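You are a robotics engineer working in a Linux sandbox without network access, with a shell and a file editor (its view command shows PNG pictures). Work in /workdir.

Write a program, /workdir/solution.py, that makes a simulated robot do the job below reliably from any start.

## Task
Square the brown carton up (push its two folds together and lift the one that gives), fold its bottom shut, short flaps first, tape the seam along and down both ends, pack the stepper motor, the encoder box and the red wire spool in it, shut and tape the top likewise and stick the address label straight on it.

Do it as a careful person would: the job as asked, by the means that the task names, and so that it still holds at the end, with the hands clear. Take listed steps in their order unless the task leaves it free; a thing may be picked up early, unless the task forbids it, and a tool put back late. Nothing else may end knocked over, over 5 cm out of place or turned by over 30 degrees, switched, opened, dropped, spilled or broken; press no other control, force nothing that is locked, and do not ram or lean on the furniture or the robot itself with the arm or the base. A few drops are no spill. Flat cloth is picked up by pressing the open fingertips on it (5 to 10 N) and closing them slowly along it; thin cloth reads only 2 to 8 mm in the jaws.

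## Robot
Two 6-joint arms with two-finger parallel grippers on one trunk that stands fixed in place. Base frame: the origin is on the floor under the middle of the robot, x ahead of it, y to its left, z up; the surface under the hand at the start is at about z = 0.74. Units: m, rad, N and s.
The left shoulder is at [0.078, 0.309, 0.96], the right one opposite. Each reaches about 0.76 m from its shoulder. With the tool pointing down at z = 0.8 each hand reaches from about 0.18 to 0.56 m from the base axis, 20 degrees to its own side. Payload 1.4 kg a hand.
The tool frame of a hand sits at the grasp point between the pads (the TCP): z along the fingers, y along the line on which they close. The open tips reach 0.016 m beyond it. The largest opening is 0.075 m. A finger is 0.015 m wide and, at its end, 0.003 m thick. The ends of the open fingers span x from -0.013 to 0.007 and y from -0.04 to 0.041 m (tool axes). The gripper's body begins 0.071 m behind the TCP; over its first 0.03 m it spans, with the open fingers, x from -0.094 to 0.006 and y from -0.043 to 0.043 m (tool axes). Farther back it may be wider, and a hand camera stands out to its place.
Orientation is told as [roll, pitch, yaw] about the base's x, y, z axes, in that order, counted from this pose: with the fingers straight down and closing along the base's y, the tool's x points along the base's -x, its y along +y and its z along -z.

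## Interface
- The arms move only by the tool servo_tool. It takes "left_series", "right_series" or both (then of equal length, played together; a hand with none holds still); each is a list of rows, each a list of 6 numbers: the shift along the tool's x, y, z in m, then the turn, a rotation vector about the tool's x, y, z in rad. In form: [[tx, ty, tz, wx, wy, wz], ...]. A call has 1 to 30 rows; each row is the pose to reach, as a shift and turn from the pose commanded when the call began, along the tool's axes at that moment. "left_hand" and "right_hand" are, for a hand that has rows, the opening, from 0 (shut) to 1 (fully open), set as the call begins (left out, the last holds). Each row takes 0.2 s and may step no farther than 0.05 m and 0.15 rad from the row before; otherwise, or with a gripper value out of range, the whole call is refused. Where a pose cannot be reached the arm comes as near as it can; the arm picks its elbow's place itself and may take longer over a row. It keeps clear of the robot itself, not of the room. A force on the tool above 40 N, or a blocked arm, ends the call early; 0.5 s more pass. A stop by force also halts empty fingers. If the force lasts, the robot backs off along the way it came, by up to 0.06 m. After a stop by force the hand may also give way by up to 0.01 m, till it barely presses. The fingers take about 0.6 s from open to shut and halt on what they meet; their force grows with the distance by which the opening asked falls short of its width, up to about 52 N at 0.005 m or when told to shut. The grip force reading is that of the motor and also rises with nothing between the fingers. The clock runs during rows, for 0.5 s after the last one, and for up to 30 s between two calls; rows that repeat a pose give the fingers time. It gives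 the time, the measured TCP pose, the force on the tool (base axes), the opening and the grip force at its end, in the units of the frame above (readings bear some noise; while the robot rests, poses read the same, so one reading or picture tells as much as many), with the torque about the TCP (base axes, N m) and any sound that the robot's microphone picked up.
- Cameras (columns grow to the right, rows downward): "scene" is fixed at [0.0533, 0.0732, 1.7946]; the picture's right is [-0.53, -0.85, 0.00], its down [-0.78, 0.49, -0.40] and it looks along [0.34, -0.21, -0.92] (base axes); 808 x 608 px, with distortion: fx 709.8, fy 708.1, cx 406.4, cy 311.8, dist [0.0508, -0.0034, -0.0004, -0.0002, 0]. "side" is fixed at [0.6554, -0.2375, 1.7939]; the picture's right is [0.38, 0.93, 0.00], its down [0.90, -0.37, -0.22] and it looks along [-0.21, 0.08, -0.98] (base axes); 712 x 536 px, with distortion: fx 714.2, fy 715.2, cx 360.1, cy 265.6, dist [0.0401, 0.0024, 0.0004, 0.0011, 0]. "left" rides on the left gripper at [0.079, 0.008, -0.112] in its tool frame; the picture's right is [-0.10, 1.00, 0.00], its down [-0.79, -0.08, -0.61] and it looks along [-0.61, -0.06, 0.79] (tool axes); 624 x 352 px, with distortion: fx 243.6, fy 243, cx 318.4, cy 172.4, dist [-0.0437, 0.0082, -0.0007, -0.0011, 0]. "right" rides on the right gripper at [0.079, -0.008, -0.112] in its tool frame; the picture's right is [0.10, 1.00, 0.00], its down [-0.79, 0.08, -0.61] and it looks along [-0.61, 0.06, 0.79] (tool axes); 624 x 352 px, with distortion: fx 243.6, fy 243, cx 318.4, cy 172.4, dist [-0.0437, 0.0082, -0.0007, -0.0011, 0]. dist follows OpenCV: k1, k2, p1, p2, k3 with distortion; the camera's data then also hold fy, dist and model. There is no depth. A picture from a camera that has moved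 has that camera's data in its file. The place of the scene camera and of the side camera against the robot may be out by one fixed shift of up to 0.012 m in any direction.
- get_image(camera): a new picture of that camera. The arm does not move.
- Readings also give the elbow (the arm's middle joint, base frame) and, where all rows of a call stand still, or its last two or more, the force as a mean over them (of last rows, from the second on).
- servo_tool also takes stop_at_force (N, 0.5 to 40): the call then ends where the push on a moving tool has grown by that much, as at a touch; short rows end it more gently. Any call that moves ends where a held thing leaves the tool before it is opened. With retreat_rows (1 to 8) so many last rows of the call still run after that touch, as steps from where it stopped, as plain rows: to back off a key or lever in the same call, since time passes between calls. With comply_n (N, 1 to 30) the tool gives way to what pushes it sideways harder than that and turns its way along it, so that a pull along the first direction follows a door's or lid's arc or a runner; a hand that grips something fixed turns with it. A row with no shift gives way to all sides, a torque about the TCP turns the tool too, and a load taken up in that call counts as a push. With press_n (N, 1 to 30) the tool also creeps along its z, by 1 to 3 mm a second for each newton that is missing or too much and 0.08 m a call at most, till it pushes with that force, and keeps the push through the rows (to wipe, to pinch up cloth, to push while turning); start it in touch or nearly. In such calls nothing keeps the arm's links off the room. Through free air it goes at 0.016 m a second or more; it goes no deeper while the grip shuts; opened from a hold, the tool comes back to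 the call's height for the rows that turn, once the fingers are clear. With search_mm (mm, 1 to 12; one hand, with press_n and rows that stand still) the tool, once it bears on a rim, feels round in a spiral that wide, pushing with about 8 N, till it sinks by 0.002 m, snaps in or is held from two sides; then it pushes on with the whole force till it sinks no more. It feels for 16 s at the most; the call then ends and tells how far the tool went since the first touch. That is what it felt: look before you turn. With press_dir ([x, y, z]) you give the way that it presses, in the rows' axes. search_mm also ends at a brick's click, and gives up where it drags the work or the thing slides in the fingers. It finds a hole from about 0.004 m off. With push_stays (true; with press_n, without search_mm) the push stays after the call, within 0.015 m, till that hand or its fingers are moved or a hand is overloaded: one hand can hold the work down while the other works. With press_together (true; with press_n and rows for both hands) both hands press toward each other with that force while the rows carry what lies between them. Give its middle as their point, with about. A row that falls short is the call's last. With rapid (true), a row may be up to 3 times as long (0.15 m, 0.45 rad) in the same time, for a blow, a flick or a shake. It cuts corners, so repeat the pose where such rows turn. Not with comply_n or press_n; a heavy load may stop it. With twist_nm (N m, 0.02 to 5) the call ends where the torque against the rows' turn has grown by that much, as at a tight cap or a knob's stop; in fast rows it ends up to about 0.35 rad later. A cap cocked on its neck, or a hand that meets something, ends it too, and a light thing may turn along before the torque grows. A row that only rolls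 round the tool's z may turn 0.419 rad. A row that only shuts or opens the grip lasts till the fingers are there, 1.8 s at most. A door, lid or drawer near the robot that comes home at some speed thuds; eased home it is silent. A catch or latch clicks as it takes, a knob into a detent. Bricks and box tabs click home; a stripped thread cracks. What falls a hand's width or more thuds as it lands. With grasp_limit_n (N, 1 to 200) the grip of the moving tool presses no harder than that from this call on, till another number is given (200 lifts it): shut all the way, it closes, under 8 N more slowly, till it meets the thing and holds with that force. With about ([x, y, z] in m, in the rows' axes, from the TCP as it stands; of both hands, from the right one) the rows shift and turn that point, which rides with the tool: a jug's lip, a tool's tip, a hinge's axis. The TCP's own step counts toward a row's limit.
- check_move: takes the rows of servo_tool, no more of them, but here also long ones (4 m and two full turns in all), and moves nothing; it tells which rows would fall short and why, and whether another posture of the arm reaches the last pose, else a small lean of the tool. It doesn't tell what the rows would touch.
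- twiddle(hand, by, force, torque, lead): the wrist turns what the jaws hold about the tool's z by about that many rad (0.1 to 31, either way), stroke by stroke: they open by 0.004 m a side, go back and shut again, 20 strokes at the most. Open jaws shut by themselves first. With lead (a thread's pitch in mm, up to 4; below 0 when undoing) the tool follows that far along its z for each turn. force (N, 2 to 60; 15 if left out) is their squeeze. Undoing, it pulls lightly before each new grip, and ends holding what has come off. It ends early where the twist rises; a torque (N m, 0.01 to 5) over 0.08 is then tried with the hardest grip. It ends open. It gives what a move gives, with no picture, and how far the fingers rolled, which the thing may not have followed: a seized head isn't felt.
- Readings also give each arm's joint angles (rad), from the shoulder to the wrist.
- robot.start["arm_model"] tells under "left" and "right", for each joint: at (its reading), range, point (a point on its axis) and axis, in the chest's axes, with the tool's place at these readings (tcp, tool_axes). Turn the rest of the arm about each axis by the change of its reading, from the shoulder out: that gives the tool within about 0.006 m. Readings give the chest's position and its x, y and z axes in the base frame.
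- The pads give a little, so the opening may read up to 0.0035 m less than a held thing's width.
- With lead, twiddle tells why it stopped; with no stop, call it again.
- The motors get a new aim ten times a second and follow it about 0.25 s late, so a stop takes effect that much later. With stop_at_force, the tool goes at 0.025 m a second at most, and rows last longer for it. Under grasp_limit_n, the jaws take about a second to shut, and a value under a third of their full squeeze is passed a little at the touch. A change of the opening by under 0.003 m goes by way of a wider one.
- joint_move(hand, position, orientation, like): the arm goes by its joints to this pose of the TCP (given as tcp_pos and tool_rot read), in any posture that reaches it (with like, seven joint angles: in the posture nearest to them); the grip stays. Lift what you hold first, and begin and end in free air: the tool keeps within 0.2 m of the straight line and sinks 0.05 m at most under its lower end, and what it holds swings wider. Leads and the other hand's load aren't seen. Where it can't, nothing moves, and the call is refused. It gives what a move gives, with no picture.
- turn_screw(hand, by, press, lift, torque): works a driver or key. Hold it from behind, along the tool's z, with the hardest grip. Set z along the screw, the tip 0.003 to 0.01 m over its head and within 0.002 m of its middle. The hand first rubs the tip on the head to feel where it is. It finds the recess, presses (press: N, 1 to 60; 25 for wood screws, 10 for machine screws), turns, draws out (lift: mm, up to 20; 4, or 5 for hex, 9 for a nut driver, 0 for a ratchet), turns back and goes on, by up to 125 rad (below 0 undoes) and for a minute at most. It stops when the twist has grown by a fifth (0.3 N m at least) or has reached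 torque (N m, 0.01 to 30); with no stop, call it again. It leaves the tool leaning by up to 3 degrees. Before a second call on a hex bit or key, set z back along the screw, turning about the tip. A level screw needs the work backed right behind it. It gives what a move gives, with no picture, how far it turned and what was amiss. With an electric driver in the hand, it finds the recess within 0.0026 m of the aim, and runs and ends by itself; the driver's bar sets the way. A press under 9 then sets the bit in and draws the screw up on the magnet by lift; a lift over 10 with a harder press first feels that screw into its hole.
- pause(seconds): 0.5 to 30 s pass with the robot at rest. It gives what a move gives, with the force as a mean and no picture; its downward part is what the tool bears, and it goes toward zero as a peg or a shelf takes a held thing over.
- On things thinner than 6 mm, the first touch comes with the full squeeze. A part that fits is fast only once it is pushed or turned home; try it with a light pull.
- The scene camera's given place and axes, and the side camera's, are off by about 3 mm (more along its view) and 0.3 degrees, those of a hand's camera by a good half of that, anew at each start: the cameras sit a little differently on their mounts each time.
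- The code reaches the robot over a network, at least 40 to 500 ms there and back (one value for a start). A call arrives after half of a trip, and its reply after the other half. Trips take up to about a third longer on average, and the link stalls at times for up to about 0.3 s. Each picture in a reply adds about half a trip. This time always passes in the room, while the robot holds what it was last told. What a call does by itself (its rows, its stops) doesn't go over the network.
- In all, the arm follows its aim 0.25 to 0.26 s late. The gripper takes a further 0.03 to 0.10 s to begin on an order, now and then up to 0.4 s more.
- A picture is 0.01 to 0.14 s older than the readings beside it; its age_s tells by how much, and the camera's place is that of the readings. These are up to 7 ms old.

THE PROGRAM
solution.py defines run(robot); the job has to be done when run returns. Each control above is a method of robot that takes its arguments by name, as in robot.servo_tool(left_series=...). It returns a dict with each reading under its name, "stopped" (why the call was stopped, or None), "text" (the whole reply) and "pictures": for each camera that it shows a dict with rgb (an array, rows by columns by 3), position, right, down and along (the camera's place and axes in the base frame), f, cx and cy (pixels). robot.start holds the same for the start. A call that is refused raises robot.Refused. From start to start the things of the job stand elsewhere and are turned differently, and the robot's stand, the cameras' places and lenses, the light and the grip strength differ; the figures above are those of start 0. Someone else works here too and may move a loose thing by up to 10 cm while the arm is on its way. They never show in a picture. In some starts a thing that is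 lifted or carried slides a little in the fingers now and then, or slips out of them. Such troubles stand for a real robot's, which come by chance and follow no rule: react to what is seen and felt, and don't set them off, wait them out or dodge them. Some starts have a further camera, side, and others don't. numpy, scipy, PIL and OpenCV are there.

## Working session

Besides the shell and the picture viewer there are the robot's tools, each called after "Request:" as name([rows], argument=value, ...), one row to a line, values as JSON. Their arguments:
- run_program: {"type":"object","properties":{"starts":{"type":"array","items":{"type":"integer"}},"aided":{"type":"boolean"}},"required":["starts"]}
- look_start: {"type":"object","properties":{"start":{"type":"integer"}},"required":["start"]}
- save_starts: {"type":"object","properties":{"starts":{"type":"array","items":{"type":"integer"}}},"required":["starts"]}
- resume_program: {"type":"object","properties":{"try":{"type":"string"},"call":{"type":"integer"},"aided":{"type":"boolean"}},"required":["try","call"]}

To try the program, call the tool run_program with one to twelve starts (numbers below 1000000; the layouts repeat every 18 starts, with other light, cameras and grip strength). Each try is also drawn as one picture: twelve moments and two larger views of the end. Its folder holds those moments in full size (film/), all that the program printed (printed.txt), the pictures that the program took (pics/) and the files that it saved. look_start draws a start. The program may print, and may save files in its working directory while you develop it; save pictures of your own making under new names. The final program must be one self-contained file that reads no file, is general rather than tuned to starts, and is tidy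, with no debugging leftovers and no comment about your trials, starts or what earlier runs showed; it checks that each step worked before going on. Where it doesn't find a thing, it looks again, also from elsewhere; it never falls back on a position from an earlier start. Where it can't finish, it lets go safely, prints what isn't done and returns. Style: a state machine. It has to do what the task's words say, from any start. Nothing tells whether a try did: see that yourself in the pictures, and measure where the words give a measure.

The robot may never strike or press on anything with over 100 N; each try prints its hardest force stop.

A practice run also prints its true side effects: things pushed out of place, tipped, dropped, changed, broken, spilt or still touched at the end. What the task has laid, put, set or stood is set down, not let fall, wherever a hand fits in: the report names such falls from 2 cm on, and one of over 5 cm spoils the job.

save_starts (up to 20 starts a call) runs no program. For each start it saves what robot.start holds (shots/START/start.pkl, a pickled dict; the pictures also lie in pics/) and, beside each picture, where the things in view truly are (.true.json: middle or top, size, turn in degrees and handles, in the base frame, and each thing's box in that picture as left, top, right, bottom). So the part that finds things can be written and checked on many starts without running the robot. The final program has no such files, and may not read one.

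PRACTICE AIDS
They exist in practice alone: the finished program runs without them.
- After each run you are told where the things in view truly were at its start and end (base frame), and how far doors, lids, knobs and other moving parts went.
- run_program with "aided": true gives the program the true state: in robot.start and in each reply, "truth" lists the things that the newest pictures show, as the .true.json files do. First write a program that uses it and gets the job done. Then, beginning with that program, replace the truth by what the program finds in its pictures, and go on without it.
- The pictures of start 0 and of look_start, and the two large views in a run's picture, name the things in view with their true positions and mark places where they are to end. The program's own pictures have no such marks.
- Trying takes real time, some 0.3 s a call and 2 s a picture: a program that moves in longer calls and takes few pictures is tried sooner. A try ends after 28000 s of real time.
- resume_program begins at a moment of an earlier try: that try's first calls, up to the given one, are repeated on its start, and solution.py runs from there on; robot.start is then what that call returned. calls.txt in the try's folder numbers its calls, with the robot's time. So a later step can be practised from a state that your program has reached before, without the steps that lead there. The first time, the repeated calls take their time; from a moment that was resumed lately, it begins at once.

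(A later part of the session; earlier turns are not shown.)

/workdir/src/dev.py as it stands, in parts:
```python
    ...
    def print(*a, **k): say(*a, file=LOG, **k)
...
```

```bash
cd /workdir && n=$(grep -n "def align" solution.py | cut -d: -f1); sed -n "$((n-75)),$((n+150))p" solution.py; tail -75 solution.py
```

```text
        """The pose this much higher, and nearer to a middle; high up the wrist can only hold the hand leaning away from the shoulder."""
        p = T[..., :3, 3]
        out, inward = p - self.bot.arm[side].base, 0 if middle is None else (middle - p) * [2, 2, 0]
        Z = Rz(np.arctan2(out[..., 1], out[..., 0]))
        return frame(p + height * (EZ + inward), Z @ Ry(-2.6 * max(height - 0.025, 0)) @ Z.swapaxes(-1, -2) @ T[..., :3, :3])

    def find_from_above(self, side, name, T):
        """Looks at a thing with the hand turned as for the grasp T, so that the arm's flaws are alike in both."""
        distance = 0.27 if name == GUN else 0.19
        above = shifted(self.eyes.vantage(side, V(*self.places[name][:2], T[2, 3]), T[:3, :3], distance), 0, 0, 0.01)
        if self.limb(side, OPEN).rate(above, self.obstacles(side), False)[1][0] > 0.4:
            self.travel(side, above, OPEN)
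            views = without([self.shoot(side)], solids([b for other, place in self.places.items() if other != name for b in boxes_of(other, place)]))
            fit = self.eyes.fit(views, [model_of(name, self.places[name], 0.006)], (14, 10, 6, 4, 3))
            if self.accept(name, fit) is None and not self.visits['doubt']:
                self.visits['doubt'] = 1
                raise Trouble('the %s is no longer where it was seen' % name)
        self.visits['doubt'] = 0

    def take(self, side, name, T, grasp):
        """Comes down on a thing to the pose T, grips it and lifts it; the grasp is the hand's pose in the thing's frame."""
        bot = self.bot
        way = [self.raised(side, T, z) for z in (0.06, 0.025, 0)]
        self.travel(side, way[0], OPEN)
        lack = (way[0] - bot.pose(side))[:3, 3]
        bot.move({side: [shifted(pose, lack) for pose in way[:2]]}, 0.1)
        bot.settle({side: way[1]})
        bot.move({side: shifted(bot.aim(side), 0, 0, -0.025)}, 0.08)
        self.grip_squarely(side, name, wrap(place_of(T @ inv(grasp))[2] - self.places[name][2], rad(ALIKE[name])))
        if not 0.7 < bot.opening(side) / WIDTH[name] < 1.45 or gap(bot.pose(side), T)[0] > 0.016:
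            self.let_go(side, OPEN)
            raise Trouble('the %s was not gripped' % name)
        bot.holding[side] = Held(name, shifted(grasp, 0, 0, bot.pose(side)[2, 3] - T[2, 3]))
        self.places[name] = place_of(bot.pose(side) @ inv(grasp))
        bot.move({side: [self.raised(side, bot.aim(side), z) for z in (0.025, 0.07)]}, 0.08)

    def grip_squarely(self, side, name, twist):
        """Shuts the jaws; if they catch a thing by its edges, from which it could snap out, they try again somewhat turned."""
        bot, T = self.bot, self.bot.aim(side)
        poses = frame(T[:3, 3], Rz(np.radians([0, -12, 12, -24, 24]) * math.copysign(1, twist)) @ T[:3, :3])
        marks = self.limb(side, OPEN).rate(poses, self.obstacles(None, [name]))[1]
        for k in [0, *1 + np.flatnonzero(marks[1:] > 0)]:
            if k:
                bot.grip({side: WIDTH[name] + 0.02}, 3)
            bot.move({side: poses[k]}, grips={side: WIDTH[name] + 0.016}, rest=1)
            bot.grip({side: 0}, 6, grasp_limit_n=200 if name == GUN else 35)
            if bot.opening(side) < WIDTH[name] + 0.0035:
                return

    def put(self, side, goal, height=0.06, middle=None, early=0.016):
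        """Sets what the hand holds down at this pose; where it lands more than so much early, a little farther off or nearer."""
        bot, (name, grasp) = self.bot, self.bot.holding[side]
        for spot in (goal @ frame([x, 0, 0]) for x in (0, 0.013, -0.013)):
            T = spot @ grasp
            way = [self.raised(side, T, z, middle) for z in np.linspace(height, 0.025, 5)]
            self.travel(side, way[0], speed=0.16)
            lack = (way[0] - bot.pose(side))[:3, 3]
            bot.move({side: [shifted(pose, lack) for pose in way]}, 0.12)
            if bot.pose(side)[2, 3] < way[-1][2, 3] + 0.02:
                bot.settle({side: way[-1]})
                bot.move({side: shifted(bot.aim(side), (T - way[-1])[:3, 3] - (0.013 if name == GUN else 0.005) * EZ)}, 0.06, rest=1)
            gripped = bot.opening(side) > WIDTH[name] / 2
            if gripped and bot.pose(side)[2, 3] < T[2, 3] + early:
                self.places[name] = place_of(spot)
                return self.let_go(side, bot.opening(side) + (0.04 if name == GUN else 0.014), height, middle)
            bot.move({side: way[::-1]}, 0.12)
            if not gripped:
                break
        raise Trouble('the %s could not be set down' % name)

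    def let_go(self, side, opening, height=0.06, middle=None):
        self.bot.holding.pop(side, None)
        self.bot.grip({side: opening}, 3, grasp_limit_n=200)
        self.bot.move({side: [self.raised(side, self.bot.pose(side), z, middle) for z in np.linspace(0, height, 5)[1:]]}, 0.15)

    def align(self):
        """Slides the flat carton to its spot under two fingertips."""
        bot = self.bot
        self.sight(FLAT, SIDES, (0.3, 0.33))
        start = self.places[FLAT]
        step = self.flat_spot() - start
        step[2] = wrap(step[2])
        if (abs(step) < [0.03, 0.018, rad(6)]).all():
            return 'raise_fold'
        if min(map(self.spare_room, ITEMS)) < 0.025:
            return 'make_room'
        step /= max(1, abs(step[2]) / rad(50))
        ways = {}
        for side in SIDES:
            spots = [V(*(start + t * step)[:2], TABLE + 0.009) + OUT[side] * 0.1 * level(math.pi / 2 + (t - 0.5) * step[2]) for t in np.linspace(0, 1, 5)]
            Rs = orientations(range(-120, 121, 15), (20, 30, 40, 50), (0,))
            Rs = Rs[Rs[:, 1, 2] * OUT[side] < -0.1]
            marks = np.min([self.limb(side, 0).rate(tip_at(p, Rs), self.obstacles(None, [FLAT]))[1] for p in spots], 0)
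            ways[side] = [tip_at(p, Rs[np.argmax(marks - 0.1 * Rs[:, 1, 2] * OUT[side] - 0.3 * Rs[:, 2, 2])]) for p in spots]
        self.both_to({s: shifted(ways[s][0], 0, 0, 0.03) for s in SIDES}, dict.fromkeys(SIDES, 0.0))
        bot.move({s: bot.arm[s].loaded(ways[s][0], -6 * EZ) for s in SIDES}, 0.08)
        ends = {s: (bot.pose(s) + ways[s][-1] - ways[s][0])[:3, 3] for s in SIDES}
        bot.move({s: [bot.arm[s].loaded(T, -6 * EZ) for T in ways[s][1:]] for s in SIDES}, 0.07)
        for _ in range(3):
            lack = {s: (ends[s] - bot.pose(s)[:3, 3]) * [1, 1, 0] for s in SIDES}
            if max(map(norm, lack.values())) > 0.006:
                bot.move({s: shifted(bot.aim(s), lack[s].clip(-0.02, 0.02)) for s in SIDES}, 0.07)
        bot.move({s: [bot.pose(s), shifted(bot.pose(s), 0, 0, 0.05)] for s in SIDES}, 0.12)
        self.places[FLAT] = start + step
        return 'align'

    def both_to(self, goals, openings):
        """Both hands to their poses, first the one whose goal is freer of the other arm."""
        def room(side):
            q = self.bot.arm[side].solve(goals[side])[0]
            return self.limb(side).clearance(q[None], self.obstacles(side)[-1:]).min()
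        order = sorted(SIDES, key=room, reverse=True)
        if room(order[0]) < 0.02:
            self.park(order[1])
        for side in order:
            self.travel(side, goals[side], openings[side])

    def backstop(self, F, reach, tilt):
        """The left fingertips, lying this far to the left of F and pointing at it."""
        tip = apply(F, [reach + .003 * math.cos(tilt), 0, .003 * math.sin(tilt)])
        return self.best('left', tip, [tilted(heading(-F[:3, 0]) + rad(turn), tilt, rad(roll)) for turn in (0, 12, 24, 36) for roll in (-90, 90)])

    def touch_table(self, poses):
        """Lowers the hands until their tips rest on the table; gives the poses at the heights felt."""
        bot = self.bot
        bot.settle({s: shifted(T, 0, 0, 0.025) for s, T in poses.items()})
        bot.move({s: shifted(bot.aim(s), 0, 0, -0.036) for s in poses}, 0.03, rest=1)
        rise = {s: tip_of(bot.pose(s))[2] - tip_of(T)[2] for s, T in poses.items()}
        if max(rise.values()) > 0.011:
            raise Trouble('a hand has come down on something')
        return {s: shifted(T, 0, 0, rise[s]) for s, T in poses.items()}

    def raise_fold(self):
        """Pushes the two folds together and lifts the right one, till the carton stands open."""
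        bot, F = self.bot, on_table(*self.places[FLAT])
        along, half, attempt = F[:3, 0], LONG + SHORT, self.visits['raise_fold'] - 1
        # The carton gives most easily when the left fingertip's edge meets the crease itself.
        tilts = ((35, 0), (28, -4), (33, -9), (42, 3))[attempt % 4]
        poses = {'left': self.backstop(F, half + 0.014, rad(tilts[0])),
                 'right': self.best('right', apply(F, [-half - 0.017, 0, 0]), [tilted(heading(along), rad(tilts[1]), rad(r)) for r in (90, -90)])}
        self.both_to({s: shifted(poses[s], 0, 0, 0.025) for s in SIDES}, dict.fromkeys(SIDES, 0.0))
        poses = self.touch_table(poses)
        poses['right'] = shifted(poses['right'], 0, 0, 0.002)
        bot.move({'right': poses['right']}, 0.06)
        bot.settle({'right': poses['right']})
        bot.move({'right': shifted(bot.aim('right'), 0.052 * along)}, 0.05, rest=1)
        poses = {s: shifted(T, along * ((tip_of(bot.pose(s)) - tip_of(T)) @ along)) for s, T in poses.items()}

        def push(angle, force, lift=1.0):
            a, sink = rad(angle), np.interp(angle, (20, 90), (0, 0.025))
            fold = shifted(poses['right'], 2 * SHORT * (1 - math.cos(a)) * along + (2 * SHORT - sink) * math.sin(a) * EZ)
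            return {'left': bot.arm['left'].loaded(poses['left'], -force * along - 5 * EZ), 'right': bot.arm['right'].loaded(fold, force * along + lift * EZ)}

        def span():
            return norm(tip_of(bot.pose('left')) - tip_of(bot.pose('right')))
        self.both([push(0, 4, 0), push(0, 10, 0)], 0.05)
        flat = span()
        if abs(flat - 2 * half) > 0.02:
            raise Trouble('the fingertips have missed the folds')
        for args in ((10, 10), (12, 15), (14, 20), (25, 14), (40, 10)):
            bot.move(push(*args), 0.06)
        opened = span() < flat - 0.012
        self.both([push(a, f) for a, f in (((55, 4), (70, 3), (90, 2), (80, 0)) if opened else ((20, 6), (3, 3), (3, 0)))], 0.08)
        self.both([{'left': poses['left'], 'right': push(45 * opened, 0)['right']},
                   {'left': shifted(poses['left'], 0.02 * along + 0.05 * EZ), 'right': shifted(push(30 * opened, 0)['right'], 0.05 * EZ - 0.015 * along)}], 0.1)
        if not opened:
            return 'align'
        self.carton = Carton(LYING, False, np.r_[apply(F, [SHORT + 0.008, 0, 0])[:2], heading(along), np.zeros(5)]).leaning(rad(-64))
        del self.places[FLAT]
        return 'square_up'

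    def both(self, steps, speed, **options):
        self.bot.move({side: [step[side] for step in steps] for side in steps[0]}, speed, **options)

    def square_up(self):
        """Folds the walls on past square, so that they spring back to square."""
        bot = self.bot
        self.examine([self.carton.leaning(rad(shear)) for shear in (-82, -64, -42, -10)], folds=0.02)
        angle = 90 + deg(self.carton.numbers[3])
        if angle > 78 - 6 * self.visits['square_up']:
            return 'stand_up'
        F = on_table(*self.carton.leaning(0).numbers[:3])
        if angle < 13:
            self.places[FLAT], self.carton = self.carton.leaning(-math.pi / 2).numbers[:3], None
            return 'align'
        along, stop, lean, fork = F[:3, 0], self.backstop(F, LONG + 0.012, rad(54)), rad(23), 0.064

        def corner(degrees, tilt, right=0.0, up=0.0):
            """The open right hand astride the upper right edge: one finger pushes that on, the other bears on the upper wall."""
            a = rad(degrees)
            edge = V(-LONG - BOARD - 2 * SHORT * math.cos(a) - right, 0, 2 * BOARD + 2 * SHORT * math.sin(a) + up)
            outer = edge + fork * math.sin(lean) * V(1 / math.tan(max(a, math.pi / 2 - lean)), 0, -1)
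            R = Rz(heading(along) - math.pi / 2) @ Rx(lean) @ tilted(0, rad(tilt))
            return tip_at(apply(F, outer + fork / 2 * V(math.cos(lean), 0, math.sin(lean))), R)

        def press(degrees, push, down, right=0.0):
            return bot.arm['right'].loaded(corner(degrees, tilt, right), push * along - down * EZ)
        tilt = max((15, 25, 35), key=lambda t: min(self.limb('right').rate([corner(a, t) for a in (angle, 90, 115)], TRUNK)[1].min(), 0.9))
        self.both_to({'left': shifted(stop, 0, 0, 0.025), 'right': corner(angle, tilt, 0.02, 0.05)}, {'left': 0.0, 'right': fork})
        stop = self.touch_table({'left': stop})['left']
        bot.move({'right': [corner(angle, tilt, 0.016, 0.004), corner(angle, tilt)]}, 0.1)
        F = shifted(F, 0.01 * along)
        bot.move({'right': [press(a, 2, np.interp(a, (45, 90), (0, 4))) for a in np.linspace(angle, 92, 7)]}, 0.08, rest=1)
        if bot.pose('right')[2, 3] < corner(92, tilt)[2, 3] - 0.007:
            raise Trouble('the carton has slipped from under the hand')
        bot.move({'left': stop})
        bot.move({'right': [press(100, 2, 6), press(107, 1, 10)]}, 0.08, rest=1)
        bot.move({'left': [shifted(stop, 0.03 * along + 0.015 * EZ), shifted(stop, 0.08 * along + 0.08 * EZ)]}, 0.15)
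        self.travel('left', tip_at(tip_of(stop) + 0.13 * along + 0.17 * EZ, tilted(rad(-40), rad(45))))
        # From here on it is enough to press down: the lower wall slides away to the right.
        bot.move({'right': [press(118, 0, 10, 0.02), press(137, 0, 10, 0.065)]}, 0.06, rest=2)
        bot.move({'right': [press(130, 0, 3, 0.055), press(115, 0, 3, 0.03), press(100, 0, 2, 0.005), corner(88, tilt), corner(86, tilt, 0.015, 0.06)]}, 0.08)
        self.carton = self.carton.changed(place=[*F[:2, 3], heading(along)], shear=0)
        return 'square_up'

    def end_grasp(self, side, path, offset, spins):
        """The poses in which a hand's closed tips best bear on its end of the carton along the path, and their mark."""
        out, askew = OUT[side] * EX, Rz(heading(path[4][:3, 0]))
        slants = [(rad(slant), V(0, math.cos(a), math.sin(a))) for slant in range(15, 46 if spins.any() else 66, 10) for a in np.radians(range(0, 360, 15))]
        Rs = np.array([axes_zy(d * math.sin(s) - out * math.cos(s), np.cross(out, d)) @ Rz(rad(roll)) for s, d in slants for roll in range(0, 360, 20)])
        ways = np.array([tip_at(apply(T, (LONG + BOARD + 0.004) * out + offset), askew @ Rs @ Rz(-OUT[side] * spin)) for T, spin in zip(path, spins)])
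        limb, boxes = self.limb(side, 0), self.obstacles(None, [CARTON])
        q, mark = limb.rate(ways[0], boxes + self.carton.boxes())
        for poses in [shifted(ways[k], 0.035 * path[k][:3, :3] @ out) for k in (0, -1)] + list(ways[1:]):
            ok = mark > -0.3
            mark[ok] = np.minimum(mark[ok], limb.rate(poses[ok], boxes, False)[1])
        """Lays the label lengthwise beside the seam, where the right fingertips pin it till the left ones are away."""
        bot, known = self.bot, self.carton
        # One camera alone measures less well than both did, but it shows if the carton has been moved.
        self.examine([known], ['right'])
        if (abs(self.carton.numbers - known.numbers)[:3] < [0.015, 0.015, rad(5)]).all():
            self.carton = known
        ways = {side: label_way(self.carton, side, bot.holding['left'].grasp) for side in (-1, 1)}
        marks = {side: self.limb('left', 0).rate(way, self.obstacles(None, [LABEL]))[1].min() for side, way in ways.items()}
        self.label_side = max(marks, key=marks.get)
        way = ways[self.label_side]
        self.park('right')
        self.travel('left', way[0], speed=0.14)
        bot.settle({'left': way[0]})
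        tips = self.on_label([-0.025], self.obstacles() + [self.limb('left').body(bot.arm['left'].solve(way[2])[0])])
        self.travel('right', tips(-0.06, 0, 0.05), 0.0)
        way = [shifted(T, bot.lag('left')) for T in way]
        bot.move({'left': way[1:3]}, 0.04, rest=1)
        self.pin_label(tips, -0.025)
        held = bot.holding.pop('left')
        bot.grip({'left': 0.012})
        bot.move({'left': way[3:]}, 0.06)
        bot.move({'right': [tips(-0.025, 0), tips(-0.025, 0, 0.05)]}, 0.1)
        if self.pinch() > 1.14 * self.empty_pinch:
            bot.holding['left'] = held
            raise Trouble('the label has stayed on the finger')
        return 'press_label'

    def press_label(self):
        """Dabs the label down all over; rubbing would drag the carton along."""
        if 'left' in self.bot.holding:
            return 'stick_label'
        self.examine([self.carton])
        self.park('left')
        tips = self.on_label([-0.04, 0.04], self.obstacles())
        self.travel('right', tips(-0.02, 0, 0.04), 0.0)
        felt = self.pin_label(tips, -0.02)
        for x in (-0.02, 0, 0.02, 0.038, -0.038):
            dabs = [tips(x, y, z, force) for y in (0, -0.018, 0.018) for z, force in ((0.012, 0), (0, 0), (felt, 5), (0, 0), (0.012, 0))]
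            self.bot.move({'right': dabs}, 0.1)
        self.bot.move({'right': tips(-0.038, 0, 0.06)})
        return 'check_label'

    def check_label(self):
        self.examine([self.carton])
        seen, warm, _ = self.top_colours(self.carton.lid(), np.arange(-0.1, 0.1, 0.002), np.arange(-0.074, 0.075, 0.002))
        best = seen.sum((1, 2)).argmax()
        paper = cv2.morphologyEx(np.uint8(np.where(seen[best], warm[best] < 0.25, (seen & (warm < 0.25)).any(0))), cv2.MORPH_OPEN, np.ones((5, 5)))
        if paper.sum() < 500:
            print('The label is not on the carton.')
            return 'take_label'
        askew = wrap(rad(cv2.minAreaRect(cv2.findNonZero(paper))[2]), math.pi / 2)
        if abs(askew) > rad(10):
            print('Not done: the label sticks %.0f degrees askew.' % abs(deg(askew)))
        return 'tidy'

    def tidy(self):
        """Turns the tape gun back to how it lay, and takes the hands away."""
        if self.gun_lost and self.visits['tidy'] == 1:
            print('Not done: the tape gun is not back in its place.')
        else:
            self.sight_gun()
            if self.restore_gun(rad(24)):
                return 'tidy'
        self.park(*SIDES)

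    def best(self, side, tip, Rs, opening=0.0):
        """Of the poses with these tool axes and the fingertips there, the first that suits the arm well."""
        poses = tip_at(tip, np.array(Rs))
        marks = self.limb(side, opening).rate(poses, self.obstacles(None, [FLAT, CARTON]))[1]
        best = np.argmax(np.minimum(marks, 0.6) - 0.02 * np.arange(len(marks)))
        return poses[best]


def run(robot):
    Job(robot).work()
```

```bash
cd /workdir && sed -n 1355,1448p solution.py; sed -n 1194,1211p solution.py; cat mk.sh; cat src/dev.py | head -70; ls tools exp | tr '\n' ' '; sed -n 150,205p runs/066_start269/calls.txt | cut -c1-110
```

```text
MOST_VISITS = {'make_room': 12, 'align': 40, 'raise_fold': 16, 'square_up': 10, 'fold_long': 12, 'pack': 24, 'turn': 24, 'fetch_gun': 40}
AGAIN_FROM = {'raise_fold': 'align', 'fold_far': 'fold_long', 'take_gun': 'fetch_gun', 'tape': 'fetch_gun', 'return_gun': 'fetch_gun',
              'stick_label': 'press_label'}


class Job(Bench):
    """The state machine: each state is a method that does one step, checks it and names the next state."""

    def __init__(self, robot):
        super().__init__(robot)
        self.visits = Counter()
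        self.gun_home, self.gun_lost, self.laid_whole = None, False, False
        self.packed, self.doubts, self.label_side, self.empty_pinch = {}, [], 1, None

    def work(self, state='survey'):
        while state:
            state = self.step(state)

    def step(self, state):
        """Runs one state and names the next; after trouble, that is the state from which to try again."""
        self.visits[state] += 1
        if self.visits[state] > MOST_VISITS.get(state, 8):
            self.give_up(state)
            return None
        try:
            return getattr(self, state)()
        except Trouble as why:
            print('%s: %s' % (state, why))
            self.recover()
            return AGAIN_FROM.get(state, state)

    def recover(self):
        """Draws the hands back, sets down what they still hold, and notes where a lost thing must have fallen."""
        bot, self.examined = self.bot, None
        for attempt in range(3):
            try:
                lost = {side: held for side, held in bot.holding.items() if held.name in WIDTH and bot.opening(side) < 0.6 * WIDTH[held.name]}
                for side, (name, grasp) in lost.items():
                    self.places[name] = place_of(bot.pose(side) @ inv(grasp))
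                    self.gun_lost |= name == GUN
                    del bot.holding[side]
                bot.move({s: [T, self.raised(s, shifted(T, -0.02 * T[:3, 2]), 0.05)] for s in SIDES for T in [bot.pose(s)]}, 0.12)
                self.park(*(side for side in SIDES if side not in bot.holding))
                for side, (name, _) in list(bot.holding.items()):
                    if name == GUN:
                        self.lay_gun()
                    elif name in ITEMS:
                        self.put(side, on_table(*self.places[name]), early=0.016 + 0.02 * attempt)
                self.park(*SIDES)
                return
            except Trouble as why:
                print('drawing back: %s' % why)

    def give_up(self, state):
        """Lets go of what the hands may still hold, low over a free spot of the table, and tells what is left undone."""
        self.recover()
        for side, (name, grasp) in list(self.bot.holding.items()):
            far = np.linalg.norm(MAP - self.bot.arm[side].base[:2] - [0.35, 0], axis=-1)
            spot = MAP.reshape(-1, 2)[(far + ~self.free_cells(0.07)).argmin()]
            with suppress(Trouble):
                self.travel(side, (on_table(*spot, math.pi, -0.035) if name == LABEL else on_table(*spot, 0, 0.005)) @ grasp)
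                self.let_go(side, OPEN)
        print('Not done: the step "%s", and all that follows it.' % state.replace('_', ' '))

    def survey(self):
        self.places, self.front, self.left = take_stock(self.eyes, self.overview((0, 8, -8, 4, -4)[(self.visits['survey'] - 1) % 5]))
        self.gun_home, self.right = self.places[GUN], self.places[GUN][1] - 0.12
        return 'make_room'

    def flat_spot(self):
        """Where the flat carton is opened: across the robot, next to the tape gun, and short of the feeder and the leaflet."""
        y = self.places[GUN][1] + 0.32
        beside = 1.4 * max(self.places[LABEL][1] - y - 0.32, 0)
        farthest = min(0.42, 0.66 + 0.85 * y, self.places[LEAFLET][0] - 0.17, self.places[LABEL][0] - 0.19 + beside)
        return V(max(self.front + 0.125, farthest), y, math.pi / 2)

    def work_spot(self, yaw=90):
        return V(np.clip(0.43, self.front + 0.085, self.front + 0.21), -0.155, rad(yaw))

    def wanted_room(self):
        """How far each cell of the map lies outside the room that the work on the carton takes."""
        spot = self.work_spot()
        boxes = [box(on_table(*spot), 0.14, 0.13, 1)]
        if FLAT in self.places:
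            start, goal = self.places[FLAT], self.flat_spot()
            goal[2] = start[2] + wrap(goal[2] - start[2])
            boxes += [box(on_table(*place), 0.195, TUBE + 0.005, 1) for place in np.linspace(start, goal, 7)]
            boxes.append(box(on_table(*goal) @ frame([0.25, 0, 0]), 0.06, 0.08, 1))
        return distances(np.dstack([MAP, np.full(MAP.shape[:2], TABLE)]), boxes)

    def spare_room(self, name):
        return self.wanted_room().flat[np.linalg.norm(MAP - self.places[name][:2], axis=-1).argmin()]

    def accept(self, name, fit):
        """Takes a thing's place from a fit, if that is good enough; tells how far it is from the old one."""
        if fit.share < LIKELY:
            return None
        self.eyes.learn(fit)
        known, self.places[name] = self.places[name], fit.numbers
        return norm(fit.numbers[:2] - known[:2])

    def sight(self, name, sides, distances):
        """Looks at a thing from near by; where it isn't found, from farther off and from elsewhere."""
        for slope, more in ((30, 0), (15, .1), (45, .06)):
            target = on_table(*self.places[name], .02)[:3, 3]
            moved = self.locate(name, [self.look(side, target, np.add(distances, more), slope) for side in sides])
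            if moved is not None:
                return moved
        raise Trouble('the %s is not to be seen' % name)

    def sight_item(self, name):
#!/bin/bash
cd /workdir; cat src/kin.py src/bot.py src/plan.py src/see.py src/find.py src/carton.py src/job.py src/dev.py "$@" > solution.py; python3 -m py_compile solution.py && echo built


import os, sys, time, pickle, glob, traceback
np.set_printoptions(precision=3, suppress=True, linewidth=220)
FROM = None
try: START = int(os.getcwd().split('start')[-1])
except ValueError: START = -1
say = print
if START >= 0:
    LOG = open('log.txt', 'w', buffering=1)
    def print(*a, **k): say(*a, file=LOG, **k)
class Rec:
    def __init__(self, robot):
        self.r = robot; self.start = robot.start; self.Refused = robot.Refused; self.n = 0; self.truth = {}; self.pics = []; self.saves = []; self.log = {}; self.bot = None
        self.take(robot.start)
    def take(self, r):
        self.fresh = {x['name'].replace('brown carton ', ''): x for x in r.get('truth') or []}
        self.truth.update(self.fresh)
    def __getattr__(self, k):
        f = getattr(self.r, k)
        def g(**kw):
            r = f(**kw); self.n += 1; self.take(r)
            self.log[self.n] = dict(now={a: v for a, v in (self.bot.now if k == 'get_image' else r).items() if a not in ('pictures', 'truth')}, truth=dict(self.truth), fresh=list(self.fresh), flaws={s: o.copy() for s, o in self.bot.flaws.items()})
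            if k == 'get_image': self.pics.append((self.n, kw['camera'], getattr(self.bot, 'tag', '')))
            if r.get('stopped'): print('#%d STOPPED %s' % (self.n, r['stopped'][8:62]))
            for line in r.get('text', '').split('\n'):
                if 'out of reach' in line or 'would meet' in line or ('heard' in line and 'rip' not in line): print('#%d NOTE %s' % (self.n, line[:160]))
            return r
        return g
    def save(self):
        pickle.dump(dict(log=self.log, start=self.start0, pictures=self.pictures, pics=self.pics, saves=self.saves), open('state.pkl', 'wb'))
LAST = ['']
def cs(b):
    s = cs0(b); same = s == LAST[0]; LAST[0] = s
    return '=' if same else s
def cs0(b):
    T = b.robot.fresh; s = ''
    c = T.get('brown carton')
    if c: s += 'C%s y%d t%d ' % (ints(1e3 * V(*c['centre'])), c['yaw'], c['tilt'])
    for n in sorted(T):
        if 'now' in T[n] and (n == 'right wall' or 'wall' not in n) and (abs(T[n]['now']) > 2 or 'wall' in n): s += ''.join(w[0] for w in n.split())[:2] + ':%d ' % T[n]['now']
    return s
def ints(v): return ','.join('%d' % round(x) for x in v)
def show(b, tag='', sides=SIDES, truth=True):
    s = '#%d %s' % (b.robot.n, tag)
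    for side in sides:
        if abs(b.pose(side)[1, 3]) < .48 or b.pose(side)[2, 3] < .96: s += ' |%s %s lag %s F %s' % (side[0], ints(1e3 * tip_of(b.pose(side))), ints(b.lag(side) * 1e3), ints(b.now[side + '_force']))
    print(s + (' |' + cs(b) if truth else ''))
def describe(T):
    z = T[:3, 2]; y = heading(z); t = math.acos(-z[2]); r = rotvec(tilted(y, t).T @ T[:3, :3])[2]
    return '(%d %d %d)' % (deg(y), deg(t), deg(r))
def true_flat(T):
    bw, lw = T['back wall'], T['left wall']; u = unit((np.array(bw['pivot']) - lw['pivot']) * [1, 1, 0]); C = np.array(bw['pivot']) - .19 * u
    return V(C[0], C[1], heading(-u))
def true_box(T):
    """carton frame: x right wall -> left wall, y front -> back, z bottom -> top"""
    f = np.array(T['brown carton']['centre']); B = np.array(T['right wall']['pivot']); z = -unit(T['right wall']['axis'])
    k = np.array(T['back wall']['centre'])
    x = unit(np.array(T['left wall']['pivot']) - T['back wall']['pivot']); x = unit(x - z * (z @ x))
    return frame((f + k) / 2, np.column_stack([x, np.cross(z, x), z]))
def layout(n):
    import json
    T = {}
    for f in glob.glob('/workdir/shots/*/pics/*.true.json'):
        if int(f.split('/')[3]) % 18 == n % 18: T.update({t['name']: t for t in json.load(open(f))['things']})
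    return T
X0 = [.22, .17, .22, .22, .32, .32, .27, .27, .37, .22, .27, .17, .27, .32, .22, .32, .27, .22]
GY = [-.561, -.511, -.561, -.511, -.511, -.561, -.561, -.611, -.511, -.511, -.511, -.561, -.661, -.611, -.611, -.611, -.561, -.661]
def true_pose(t): return on_table(*t['centre'][:2], rad(t['yaw']))
def plain(v): return ('NT', type(v).__name__, *v) if hasattr(v, '_fields') else [plain(x) for x in v] if isinstance(v, list) else v
exp: a1.py a2.py a3.py a4.py b1.py b2.py e1.py e10.py e11.py e12.py e13.py e14.py e15.py e16.py e17.py e18.py e19.py e2.py e20.py e21.py e22.py e23.py e24.py e25.py e26.py e27.py e3.py e4.py e5.py e6.py e7.py e9.py g1.py g2.py l1.py l2.py lib.py p1.py s1.py s2.py w.py  tools: all.sh base.py brief.py c1.py cal1.py cal2.py cal3.py cal4.py cal5.py cal6.py cam.py e1.py ed.py ends.py f1.py f2.py f3.py far.py far2.py fitbox.py fl.py fl2.py fs.py g1.py g2.py g3.py g4.py grasps.py gs.py gunpos.py gunslip.py gy.py i1.py i2.py i3.py i4.py k.py k1.py k2.py k3.py k4.py k8.py last.py lay.py lean.py maps.py mont.py n1.py n2.py n3.py n4.py n5.py n6.py off.py orth.py ov.py p1.py p10.py p2.py p3.py p4.py p5.py p9.py pics.py pk.py rend.py rf.py s1.py s2.py s3.py s4.py sim.py simx.py slips.py st.py t1.py t10.py t2.py t3.py t4.py t5.py t6.py t7.py t8.py t9.py tapes.py tapeyaw.py tr.py vis.py 150 240.5 s servo_tool
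151 242.1 s servo_tool
152 242.2 s get_image
153 243.9 s servo_tool
154 244.0 s get_image
155 245.6 s servo_tool
156 247.2 s servo_tool
157 248.0 s servo_tool
158 250.0 s servo_tool
159 251.0 s servo_tool
160 251.7 s servo_tool
161 253.7 s servo_tool
162 255.5 s servo_tool
163 256.7 s servo_tool
164 257.9 s servo_tool
165 259.1 s servo_tool
166 260.5 s servo_tool
167 261.7 s servo_tool
168 264.4 s servo_tool
169 266.0 s servo_tool
170 267.6 s servo_tool
171 267.6 s get_image
172 269.4 s servo_tool
173 269.4 s get_image
174 271.8 s servo_tool
175 275.8 s servo_tool
176 277.4 s servo_tool
177 278.8 s servo_tool
178 279.7 s servo_tool
179 280.5 s servo_tool
180 281.3 s servo_tool
181 283.1 s servo_tool
182 286.2 s servo_tool
183 286.2 s get_image
184 287.9 s servo_tool
185 287.9 s get_image
186 293.8 s servo_tool
187 296.6 s servo_tool
188 297.3 s servo_tool
189 299.3 s servo_tool
190 300.3 s servo_tool
191 301.1 s servo_tool
192 303.0 s servo_tool
193 305.0 s servo_tool
194 306.2 s servo_tool
195 307.4 s servo_tool
196 308.6 s servo_tool
197 309.7 s servo_tool
198 310.9 s servo_tool
199 313.7 s servo_tool
200 315.3 s servo_tool
201 317.1 s servo_tool
202 317.1 s get_image
203 318.9 s servo_tool
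204 318.9 s get_image
205 320.7 s servo_tool
```

```bash
cd /workdir && ls runs | sed 's/_start.*//' | uniq -c | tail -12 | tr '\n' ';'; echo; cat > tools/nrf.py <<'E'
import glob,sys
for run in sys.argv[1:]:
    out=[]
    for d in sorted(glob.glob('runs/%s_start*'%run)):
        fs=sorted(glob.glob(d+'/pics/*.png')); n=[int(f.split('/')[-1].split('_')[0]) for f in fs]
        pairs=[n[k] for k in range(len(fs)-1) if 'left' in fs[k] and 'right' in fs[k+1] and 0<n[k+1]-n[k]<=4 and n[k]>20]
        g=[b-a for a,b in zip(pairs,pairs[1:])]
        s=int(d.split('start')[-1][:3])
        print(run,s,s%18,g[:14])
E
python3 tools/nrf.py 064 065 066; sed -n 70,140p src/dev.py | cut -c1-260; cat tools/rf.py | head -30; cat exp/w.py
```

```text
     12 055;      2 056;      1 057;      6 058;      5 059;      4 060;      3 061;      2 062;     12 063;      1 064;     12 065;     12 066;
064 242 8 []
065 251 17 [13, 13, 22, 22, 13, 21, 18, 11, 11, 11, 11, 23, 11, 26]
065 252 0 [14, 23, 21, 13, 12, 12, 11, 27, 11, 58, 11, 11, 4, 10]
065 253 1 [15, 23, 13, 19, 12, 11, 27, 12, 60, 11, 11, 4, 11, 8]
065 254 2 [15, 23, 19, 12, 11, 12, 28, 11, 58, 11, 11, 4, 10, 6]
065 255 3 [15, 24, 19, 12, 12, 28, 11, 61, 11, 11, 4, 9, 25, 23]
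065 256 4 [14, 23, 19, 12, 12, 27, 12, 59, 11, 11, 4, 10, 67, 25]
065 257 5 [24, 21, 12, 12, 12, 28, 11, 61, 11, 11, 5, 8, 26, 9]
065 258 6 [14, 24, 23, 22, 22, 13, 11, 12, 28, 11, 59, 11, 11, 4]
065 259 7 [14, 24, 21, 14, 22, 18, 11, 11, 12, 26, 11, 58, 10, 11]
065 260 8 [16, 14, 24, 5, 21, 13, 12, 27, 12, 58, 57, 11, 10, 5]
065 261 9 [14, 22, 19, 12, 11, 28, 11, 59, 11, 11, 4, 9, 6, 42]
065 262 10 [24, 14, 22, 19, 12, 11, 28, 11, 59, 11, 11, 4, 10, 6]
066 263 11 [15, 14, 23, 21, 13, 12, 11, 27, 12, 58, 11, 11, 4, 8]
066 264 12 [24, 20, 12, 12, 12, 28, 11, 60, 11, 11, 4, 9, 27, 8]
066 265 13 [12, 23, 19, 12, 12, 11, 12, 27, 11, 59, 11, 11, 4, 9]
066 266 14 [15, 23, 22, 18, 12, 12, 27, 11, 59, 11, 11, 4, 9, 6]
066 267 15 [16, 24, 22, 13, 12, 11, 28, 11, 59, 11, 11, 4, 10, 6]
066 268 16 [16, 13, 22, 19, 12, 11, 12, 26, 11, 27, 11, 57, 10, 11]
066 269 17 [13, 14, 13, 21, 21, 21, 13, 21, 21, 13, 20, 20, 13, 20]
066 270 0 [13, 23, 19, 12, 12, 11, 28, 11, 59, 11, 11, 4, 10, 50]
066 271 1 [15, 22, 18, 12, 11, 27, 12, 59, 11, 11, 4, 10, 27, 64]
066 272 2 [12, 23, 18, 12, 12, 11, 27, 11, 61, 11, 11, 4, 10, 6]
066 273 3 [15, 24, 19, 12, 12, 28, 11, 60, 11, 11, 4, 9, 25, 23]
066 274 4 [14, 23, 22, 19, 11, 12, 28, 11, 61, 11, 11, 4, 9, 66]
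def plain(v): return ('NT', type(v).__name__, *v) if hasattr(v, '_fields') else [plain(x) for x in v] if isinstance(v, list) else v
def unplain(v): return globals()[v[1]](*v[2:]) if isinstance(v, tuple) and v[:1] == ('NT',) else [unplain(x) for x in v] if isinstance(v, list) else v
def harness(robot, cls, main):
    rec = Rec(robot); t0 = time.time(); now = robot.start
    if FROM:
        old = pickle.load(open(glob.glob('/workdir/runs/%03d_start%d/state.pkl' % (FROM[0], START))[0], 'rb'))
        rec.start = dict(old['start'], pictures=old['pictures']); rec.n = FROM[1]; rec.saves = [s for s in old['saves'] if s[0] <= FROM[1]]
        rec.truth = dict(old['log'][FROM[1]]['truth']); rec.take(now)
    rec.start0 = {k: v for k, v in rec.start.items() if k != 'pictures'}; rec.pictures = rec.start['pictures']
    job = cls(rec); rec.bot = b = job.bot
    def mark(tag):
        rec.saves.append((rec.n, tag, pickle.dumps(({k: plain(v) for k, v in job.__dict__.items() if k not in ('bot', 'eyes', 'mark', 'views')}, (b.flaws, {k: tuple(v) for k, v in b.holding.items()}), b.sent, b.now if 'pictures' not in b.now else {k: v for k, 
        print('== #%d t=%.0f %s' % (rec.n, b.now['t'], tag)); rec.save()
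    job.mark = mark
    if FROM:
        s = [s for s in rec.saves if s[0] == FROM[1]][0]; d, (b.flaws, b.holding), b.sent, b.now, job.eyes.errors, job.eyes.doubt, job.eyes.cast = pickle.loads(s[2]); job.__dict__.update({k: unplain(v) for k, v in d.items()}); rec.saves = [x for x in rec.saves
    try: main(job)
    except Exception: print(''.join(l for l in traceback.format_exc().splitlines(True)[-9:] if '^^' not in l and '~~' not in l)); say('FAILED')
    finally: mark('end'); print('real %.0f s, sim %.0f' % (time.time() - t0, b.now['t']))
def true_places(b):
    T = dict(layout(START)); T.update(b.robot.truth); x0, gy = X0[START % 18], GY[START % 18]; pl = lambda n, d=0: V(*T[n]['centre'][:2], rad(T[n]['yaw'] + d))
    o = {GUN: pl('red tape gun') if 'red tape gun' in T else V(x0 + .224, gy, rad(10)), LABEL: pl('address label', -90), **{n: pl(n) for n in ITEMS}}
    try:
        o[FLAT] = true_flat(T); B = true_box(T); x = B[:3, 0] * np.sign(B[1, 0]); o[CARTON] = V(B[0, 3], B[1, 3], heading(x))
    except Exception: pass
    return o
PER = {FLAT: 180, ENCODER: 180, MOTOR: 90, SPOOL: 1, CARTON: 180}
def perr(n, p, t): return '%d,%d,%d' % (*((p[:2] - t[:2]) * 1e3).round(), round(deg(wrap(p[2] - t[2], rad(PER.get(n, 360))))))
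class Dev(Job):
    P = {}; TROUBLES = 7; troubles = 0
    def recover(self): self.troubles += 1; self.note('RECOVER'); Job.recover(self)
    def note(self, *a): show(self.bot, ' '.join('%.3f' % x if isinstance(x, float) else ints(1e3 * x) if isinstance(x, np.ndarray) else str(x) for x in a))
    def trace(self, name, fit):
        t = true_places(self.bot).get(name)
        print('#%d fit %s share %.2f err %s %s%s' % (self.bot.robot.n, name, fit.share, perr(name, fit.numbers, t) if t is not None else '-', np.degrees(fit.numbers[3:]).round().astype(int) if len(fit.numbers) > 3 else '', cs(self.bot) if name == CARTON else '
    def roller_note(self, S, place, point):
        b = self.bot; g = b.robot.fresh.get('red tape gun'); G = b.pose('right') @ inv(b.holding['right'].grasp)
        print('#%d roll aim %s lean %d at %s F %s%s %s|%s' % (b.robot.n, ints(1e3 * V(*point[:2])), point[2], ints(1e3 * place), ints(S[:3, :3].T @ b.now['right_force']),
              ' err %s' % ints(1e3 * S[:3, :3].T @ (g['centre'] - apply(G, [0, 0, .029]))) if g else '', ' '.join(w for w in ('rip', 'snap') if any(w in l for l in b.now['text'].split('\n') if l.startswith('heard'))), cs(b)))
    def label_note(self):
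        t = self.bot.robot.fresh.get('address label'); self.note('label', {k: v for k, v in t.items() if k not in ('box', 'name', 'size')} if t else '')
    def drive(self, state, until=None, most=60):
        state = state or self.state
        for _ in range(most):
            self.state = state; self.mark(state)
            if state == until or state is None: return
            self.bot.tag = state; state = self.step(state)
            if self.troubles > self.TROUBLES: print('TOO MUCH TROUBLE'); return
            if self.state == 'survey' and self.places:
                T = true_places(self.bot); print(' '.join('%s:%s' % (n[:3], perr(n, p, T[n])) for n, p in self.places.items() if n in T))
import glob,re,sys
for f in sorted(glob.glob('/workdir/runs/0*_start*/log.txt')):
    n=int(f.split('/')[3][:3])
    if n<int(sys.argv[1]): continue
    for blk in open(f).read().split('\n== '):
        if not blk.split('\n')[0].endswith('raise_fold'): continue
        b=re.findall(r'best \((\S+) (\S+) (\S+)\)',blk); sp=re.findall(r'push (\d+) (\d+) (\S+) \|l (\S+) lag (\S+) F (\S+) \|r (\S+) lag (\S+) F (\S+)(.*)',blk)
        t=re.search(r'touch (\S+) (\S+) \|l (\S+).*\|r (\S+)',blk); d=re.search(r'down \|l (\S+).*\|r (\S+)',blk)
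        if len(sp)<5: continue
        rw=[(re.search(r'rw:(\d+)',s[9]) or [0,'='])[1] for s in sp]
        ok=float(sp[-1][2])<float(sp[2][2])-.008
        z=lambda s:int(s.split(',')[2]); y=lambda s:int(s.split(',')[1])
        print(f.split('/')[3][1:].replace('_start','/').ljust(6),'OK' if ok else '--','L%s/%s R%s,%s'%(b[0][1],b[0][2],b[1][0],b[1][1]),'dzR',z(t[4])-z(d[2]),'dzL',z(sp[2][3])-z(d[1]),'FL',y(sp[2][5]),'FR',y(sp[2][8]),'lag',y(sp[2][4]),y(sp[2][7]),'zR',z(sp[2][6])-z(d[2]),' '.join(rw[:4]))
SIZES = {'stepper motor': (.021, .021, .03), 'encoder box': (.0375, .024, .0225), 'red wire spool': (.026, .026, .019)}
def true_world(j):
    T = layout(START); j.front, gy = X0[START % 18], GY[START % 18]
    for n, h in SIZES.items(): j.things[n] = [box(true_pose(T[n]) @ frame([0, 0, h[2]]), *h)]
    L = true_pose(T['address label']) @ frame([0, 0, .075], Rz(-math.pi / 2)); j.label = L
    j.things['feeder'] = [box(L @ frame([-.036, 0, -.038]), .06, .06, .037)]
    G = frame([j.front + .224, gy, .769], Rz(rad(10))); j.gun = G
    j.things['gun'] = [box(G @ frame([.036, .009, 0]), .05, .05, .029), box(G @ frame([-.088, -.017, 0]), .066, .011, .016), box(G @ frame([.11, -.03, 0]), .043, .032, .029)]
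    j.things['leaflet'] = [box(frame([j.front + .39, gy + .3, TABLE], Ry(rad(36))) @ frame([.05, 0, .165]), .05, .25, .165)]
def tp(b, *keys):
    for k, v in b.robot.fresh.items():
        if any(w in k for w in keys): print('   ', {a: c for a, c in v.items() if a != 'box'})
```

```bash
cd /workdir && python3 - <<'E'
import cv2,numpy as np,glob
fs=sorted(glob.glob('runs/066_start269/film/*.png'))[4:8]
ims=[cv2.imread(f) for f in fs]; print(ims[0].shape)
ims=[cv2.resize(i,(760,int(760*i.shape[0]/i.shape[1]))) for i in ims]
cv2.imwrite('v/a.png',np.vstack([np.hstack(ims[:2]),np.hstack(ims[2:])]))
E
sed -n 217,390p solution.py
```

```text
(400, 640, 3)
    def within(self, q):
        return np.clip(q, self.lo + 0.03, self.hi - 0.03)

    def loaded(self, T, force, point=(0, 0, 0.016)):
        """The aim with which the soft arm stays at T while these points of the hand exert these forces."""
        q = self.solve(T)[0]
        here = apply(self.pose(q), point)
        torque = V(*[np.sum((apply(self.pose(q + d), point) - here) * force) for d in 1e-4 * np.eye(6)]) / 1e-4
        # An aim that lies too far beyond the hand would count as a blocked arm.
        return self.pose(q + torque / self.STIFFNESS * min(1, 0.095 / max(gap(T, self.pose(q + torque / self.STIFFNESS))[0], 1e-6)))


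FLAWS = 13


class Trouble(Exception):
    """A step did not come off."""


class Bot:
    """Absolute, true poses on top of the relative servo_tool rows: readings and aims are corrected for the arms' flaws."""

    def __init__(self, robot):
        self.robot, self.now = robot, robot.start
        self.arm = {s: Arm(robot.start, s) for s in SIDES}
        self.flaws = {s: np.zeros(FLAWS) for s in SIDES}
        self.sent = {s: self.reading(s) for s in SIDES}
        self.heard, self.holding, self.adrift = '', {}, set()
        # The extra room to keep from the trunk, after the robot has balked at a pose near it.
        self.berth = 0.0

    def reading(self, side):
        R = Rotation.from_euler('xyz', self.now[side + '_tool_rot']).as_matrix() @ R_DOWN
        return frame(self.now[side + '_tcp_pos'], R)

    def read_angles(self, side):
        return self.arm[side].angles(self.now[side + '_joint angles'])

    def offset(self, side, q):
        return self.arm[side].slips(q) @ self.flaws[side]

    def angles(self, side):
        q = self.read_angles(side)
        return q + self.offset(side, q)

    def pose(self, side):
        return self.arm[side].pose(self.angles(side))

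    def aim(self, side):
        q = self.arm[side].solve(self.sent[side])[0]
        return self.arm[side].pose(q + self.offset(side, q))

    def lag(self, side):
        return self.aim(side)[:3, 3] - self.pose(side)[:3, 3]

    def opening(self, side):
        return self.now[side + '_finger_gap']

    @staticmethod
    def fill(rows, legs, step, turn):
        """Adds to each hand's rows as many as the longest leg needs."""
        count = max(1, math.ceil(max(max(d / step, a / turn) for d, a in (gap(*leg) for leg in legs.values())) - 1e-6))
        for side, (A, B) in legs.items():
            rows[side] += [between(A, B, (i + 1) / count) for i in range(count)]

    def play(self, paths, jolts, grips=None, rest=0, **options):
        """Runs through the joint angles, one set a row; a hand whose path is shorter waits at its end.

        A touch on something hard can jolt a hand enough to stop it; so many times the move then goes gently on."""
        count, goals = max(map(len, paths.values())) + rest, {}
        for side, path in paths.items():
            q = true = np.array(path)[np.minimum(np.arange(count), len(path) - 1)]
            for _ in range(3):
                q = true - self.offset(side, q)
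            goals[side] = self.arm[side].pose(self.arm[side].within(q))
        done, before, stopped = 0, dict(self.sent), None
        while done < count:
            # A stop drops the aims of both hands, so a hand that was only holding still gets its aim back.
            goals.update({s: [before[s]] * count for s in SIDES if s not in goals and self.sent[s] is not before[s]})
            rows, passed = {s: [self.sent[s]] for s in goals}, []
            while len(passed) < 30 and done < count:
                self.fill(rows, {s: (rows[s][-1], goals[s][done]) for s in goals}, 0.008 if stopped and not passed else 0.048, 0.145)
                passed += [done] * (len(rows[side]) - len(passed) - 2) + [done + 1]
                done += 1
            stopped = self.send({s: poses[1:31] for s, poses in rows.items()}, grips or {}, options)
            if not stopped:
                done = passed[:30][-1]
                continue
            where = re.search(r'row (\d+) \((\w+) hand\): (the held thing left|the force on the tool)', stopped)
            jolts -= 1
            if not where or (jolts < 0 if 'force' in where[3] else where[2] in self.holding or jolts < -4):
                raise Trouble('a move ended early: %s' % stopped)
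            done = ([0, 0] + passed)[int(where[1])]

    def send(self, rows, grips, options):
        """One call with these poses; tells why it ended early, if it did."""
        args = dict(options)
        for side, poses in rows.items():
            steps = [inv(self.sent[side]) @ T for T in poses]
            args[side + '_series'] = [[float(x) for x in (*D[:3, 3], *rotvec(D[:3, :3]))] for D in steps]
            if side in grips:
                args[side + '_hand'] = float(np.clip(grips[side] / OPEN, 0, 1))
        try:
            self.now = self.robot.servo_tool(**args)
        except self.robot.Refused as why:
            raise Trouble('a move was refused: %s' % why)
        self.heard += ''.join(line for line in self.now['text'].split('\n') if line.startswith('heard'))
        stopped, short = self.now['stopped'], re.search(r'out of reach\D*(\d+)', self.now['text'])
        if stopped:
            self.sent, self.adrift = {s: self.reading(s) for s in SIDES}, set(SIDES)
        else:
            self.sent.update({s: poses[int(short[1]) - 1 if short else -1] for s, poses in rows.items()})
            self.adrift |= set(rows if short else ())
        if short and 'body' in self.now['text']:
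            self.berth = min(self.berth + 0.014, 0.042)
        return stopped or short and 'out of reach'

    def listen(self):
        """What was heard since this was last asked."""
        heard, self.heard = self.heard, ''
        return heard

    def retune(self, side):
        """After a stop the aim is only roughly known; a move by the joints, in free air, sets it anew."""
        for T in (self.sent[side], self.reading(side)):
            if side in self.adrift:
                turn = Rotation.from_matrix(T[:3, :3] @ R_DOWN).as_euler('xyz')
                with suppress(self.robot.Refused):
                    self.now = self.robot.joint_move(hand=side, position=T[:3, 3].tolist(), orientation=turn.tolist(), like=self.now[side + '_joint angles'])
                    self.sent[side] = T
                    self.adrift.remove(side)

    def move(self, ways, speed=0.15, **options):
        """Straight lines through the way points; two hands pass theirs at the same time."""
        ways = {s: [w] if np.ndim(w) == 2 else list(w) for s, w in ways.items()}
        rows = {s: [self.aim(s)] for s in ways}
        for k in range(max(len(w) for w in ways.values())):
            self.fill(rows, {s: (rows[s][-1], w[min(k, len(w) - 1)]) for s, w in ways.items()}, 0.2 * speed, min(0.13, 0.9 * speed))
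        self.play({s: self.arm[s].solve(np.array(r[1:]))[0] for s, r in rows.items()}, 2, **options)

    def swing(self, ways, speed=0.22, **options):
        """Evenly in the joints through the given sets of angles."""
        paths = {}
        for side, stops in ways.items():
            arm = self.arm[side]
            stops = [arm.solve(self.aim(side))[0]] + list(stops)
            fine = np.concatenate([np.linspace(a, b, 2 + int(80 * np.abs(b - a).max()))[1:] for a, b in zip(stops, stops[1:])])
            last, paths[side] = self.aim(side), stops[:1]
            for q, following in zip(fine, arm.pose(fine[1:])):
                d, a = gap(last, following)
                if d > 0.2 * speed or a > 0.135 or abs(q - paths[side][-1])[:3].max() > 0.11:
                    last = arm.pose(q)
                    paths[side].append(q)
            paths[side] = paths[side][1:] + [fine[-1]]
        self.play(paths, 0, **options)

    def grip(self, grips, rows=4, **options):
        self.move({s: self.aim(s) for s in grips}, grips=grips, rest=rows - 1, **options)

    def settle(self, goals, speed=0.1):
        """Takes up what the soft arms lack of these poses."""
        self.move({s: shifted(self.aim(s), T[:3, 3] - self.pose(s)[:3, 3]) for s, T in goals.items()}, speed)


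# The hand as balls in the tool frame: x, y, z, radius, and the share of the opening by which the ball moves along y.
FINGER = [(-.004, .013, .003), (.004, .013, .003), (.003, -.002, .004), (-.016, -.002, .004), (0, -.022, .007),
          (-.03, -.02, .006), (-.004, -.045, .011), (-.03, -.045, .011), (-.06, -.045, .008), (-.085, -.052, .008)]
HAND = np.array([(x, s * r, z, r, s / 2) for x, z, r in FINGER for s in (-1, 1)]
                + [(x, y, -.071, .014, 0) for x in (-.083, -.045, -.005) for y in (-.032, 0, .032)]
                + [(-.044, 0, z, .032, 0) for z in (-.1, -.135, -.166)]
                + [(x, 0, -.071 - .55 * x, .008, 0) for x in (.013, .027, .041, .055)] + [(.085, 0, -.117, .022, 0)])
LINK_RADII = V(.036, .036, .04, .035, .035, .035, .04)
NO_LOAD = np.zeros((0, 4))
```

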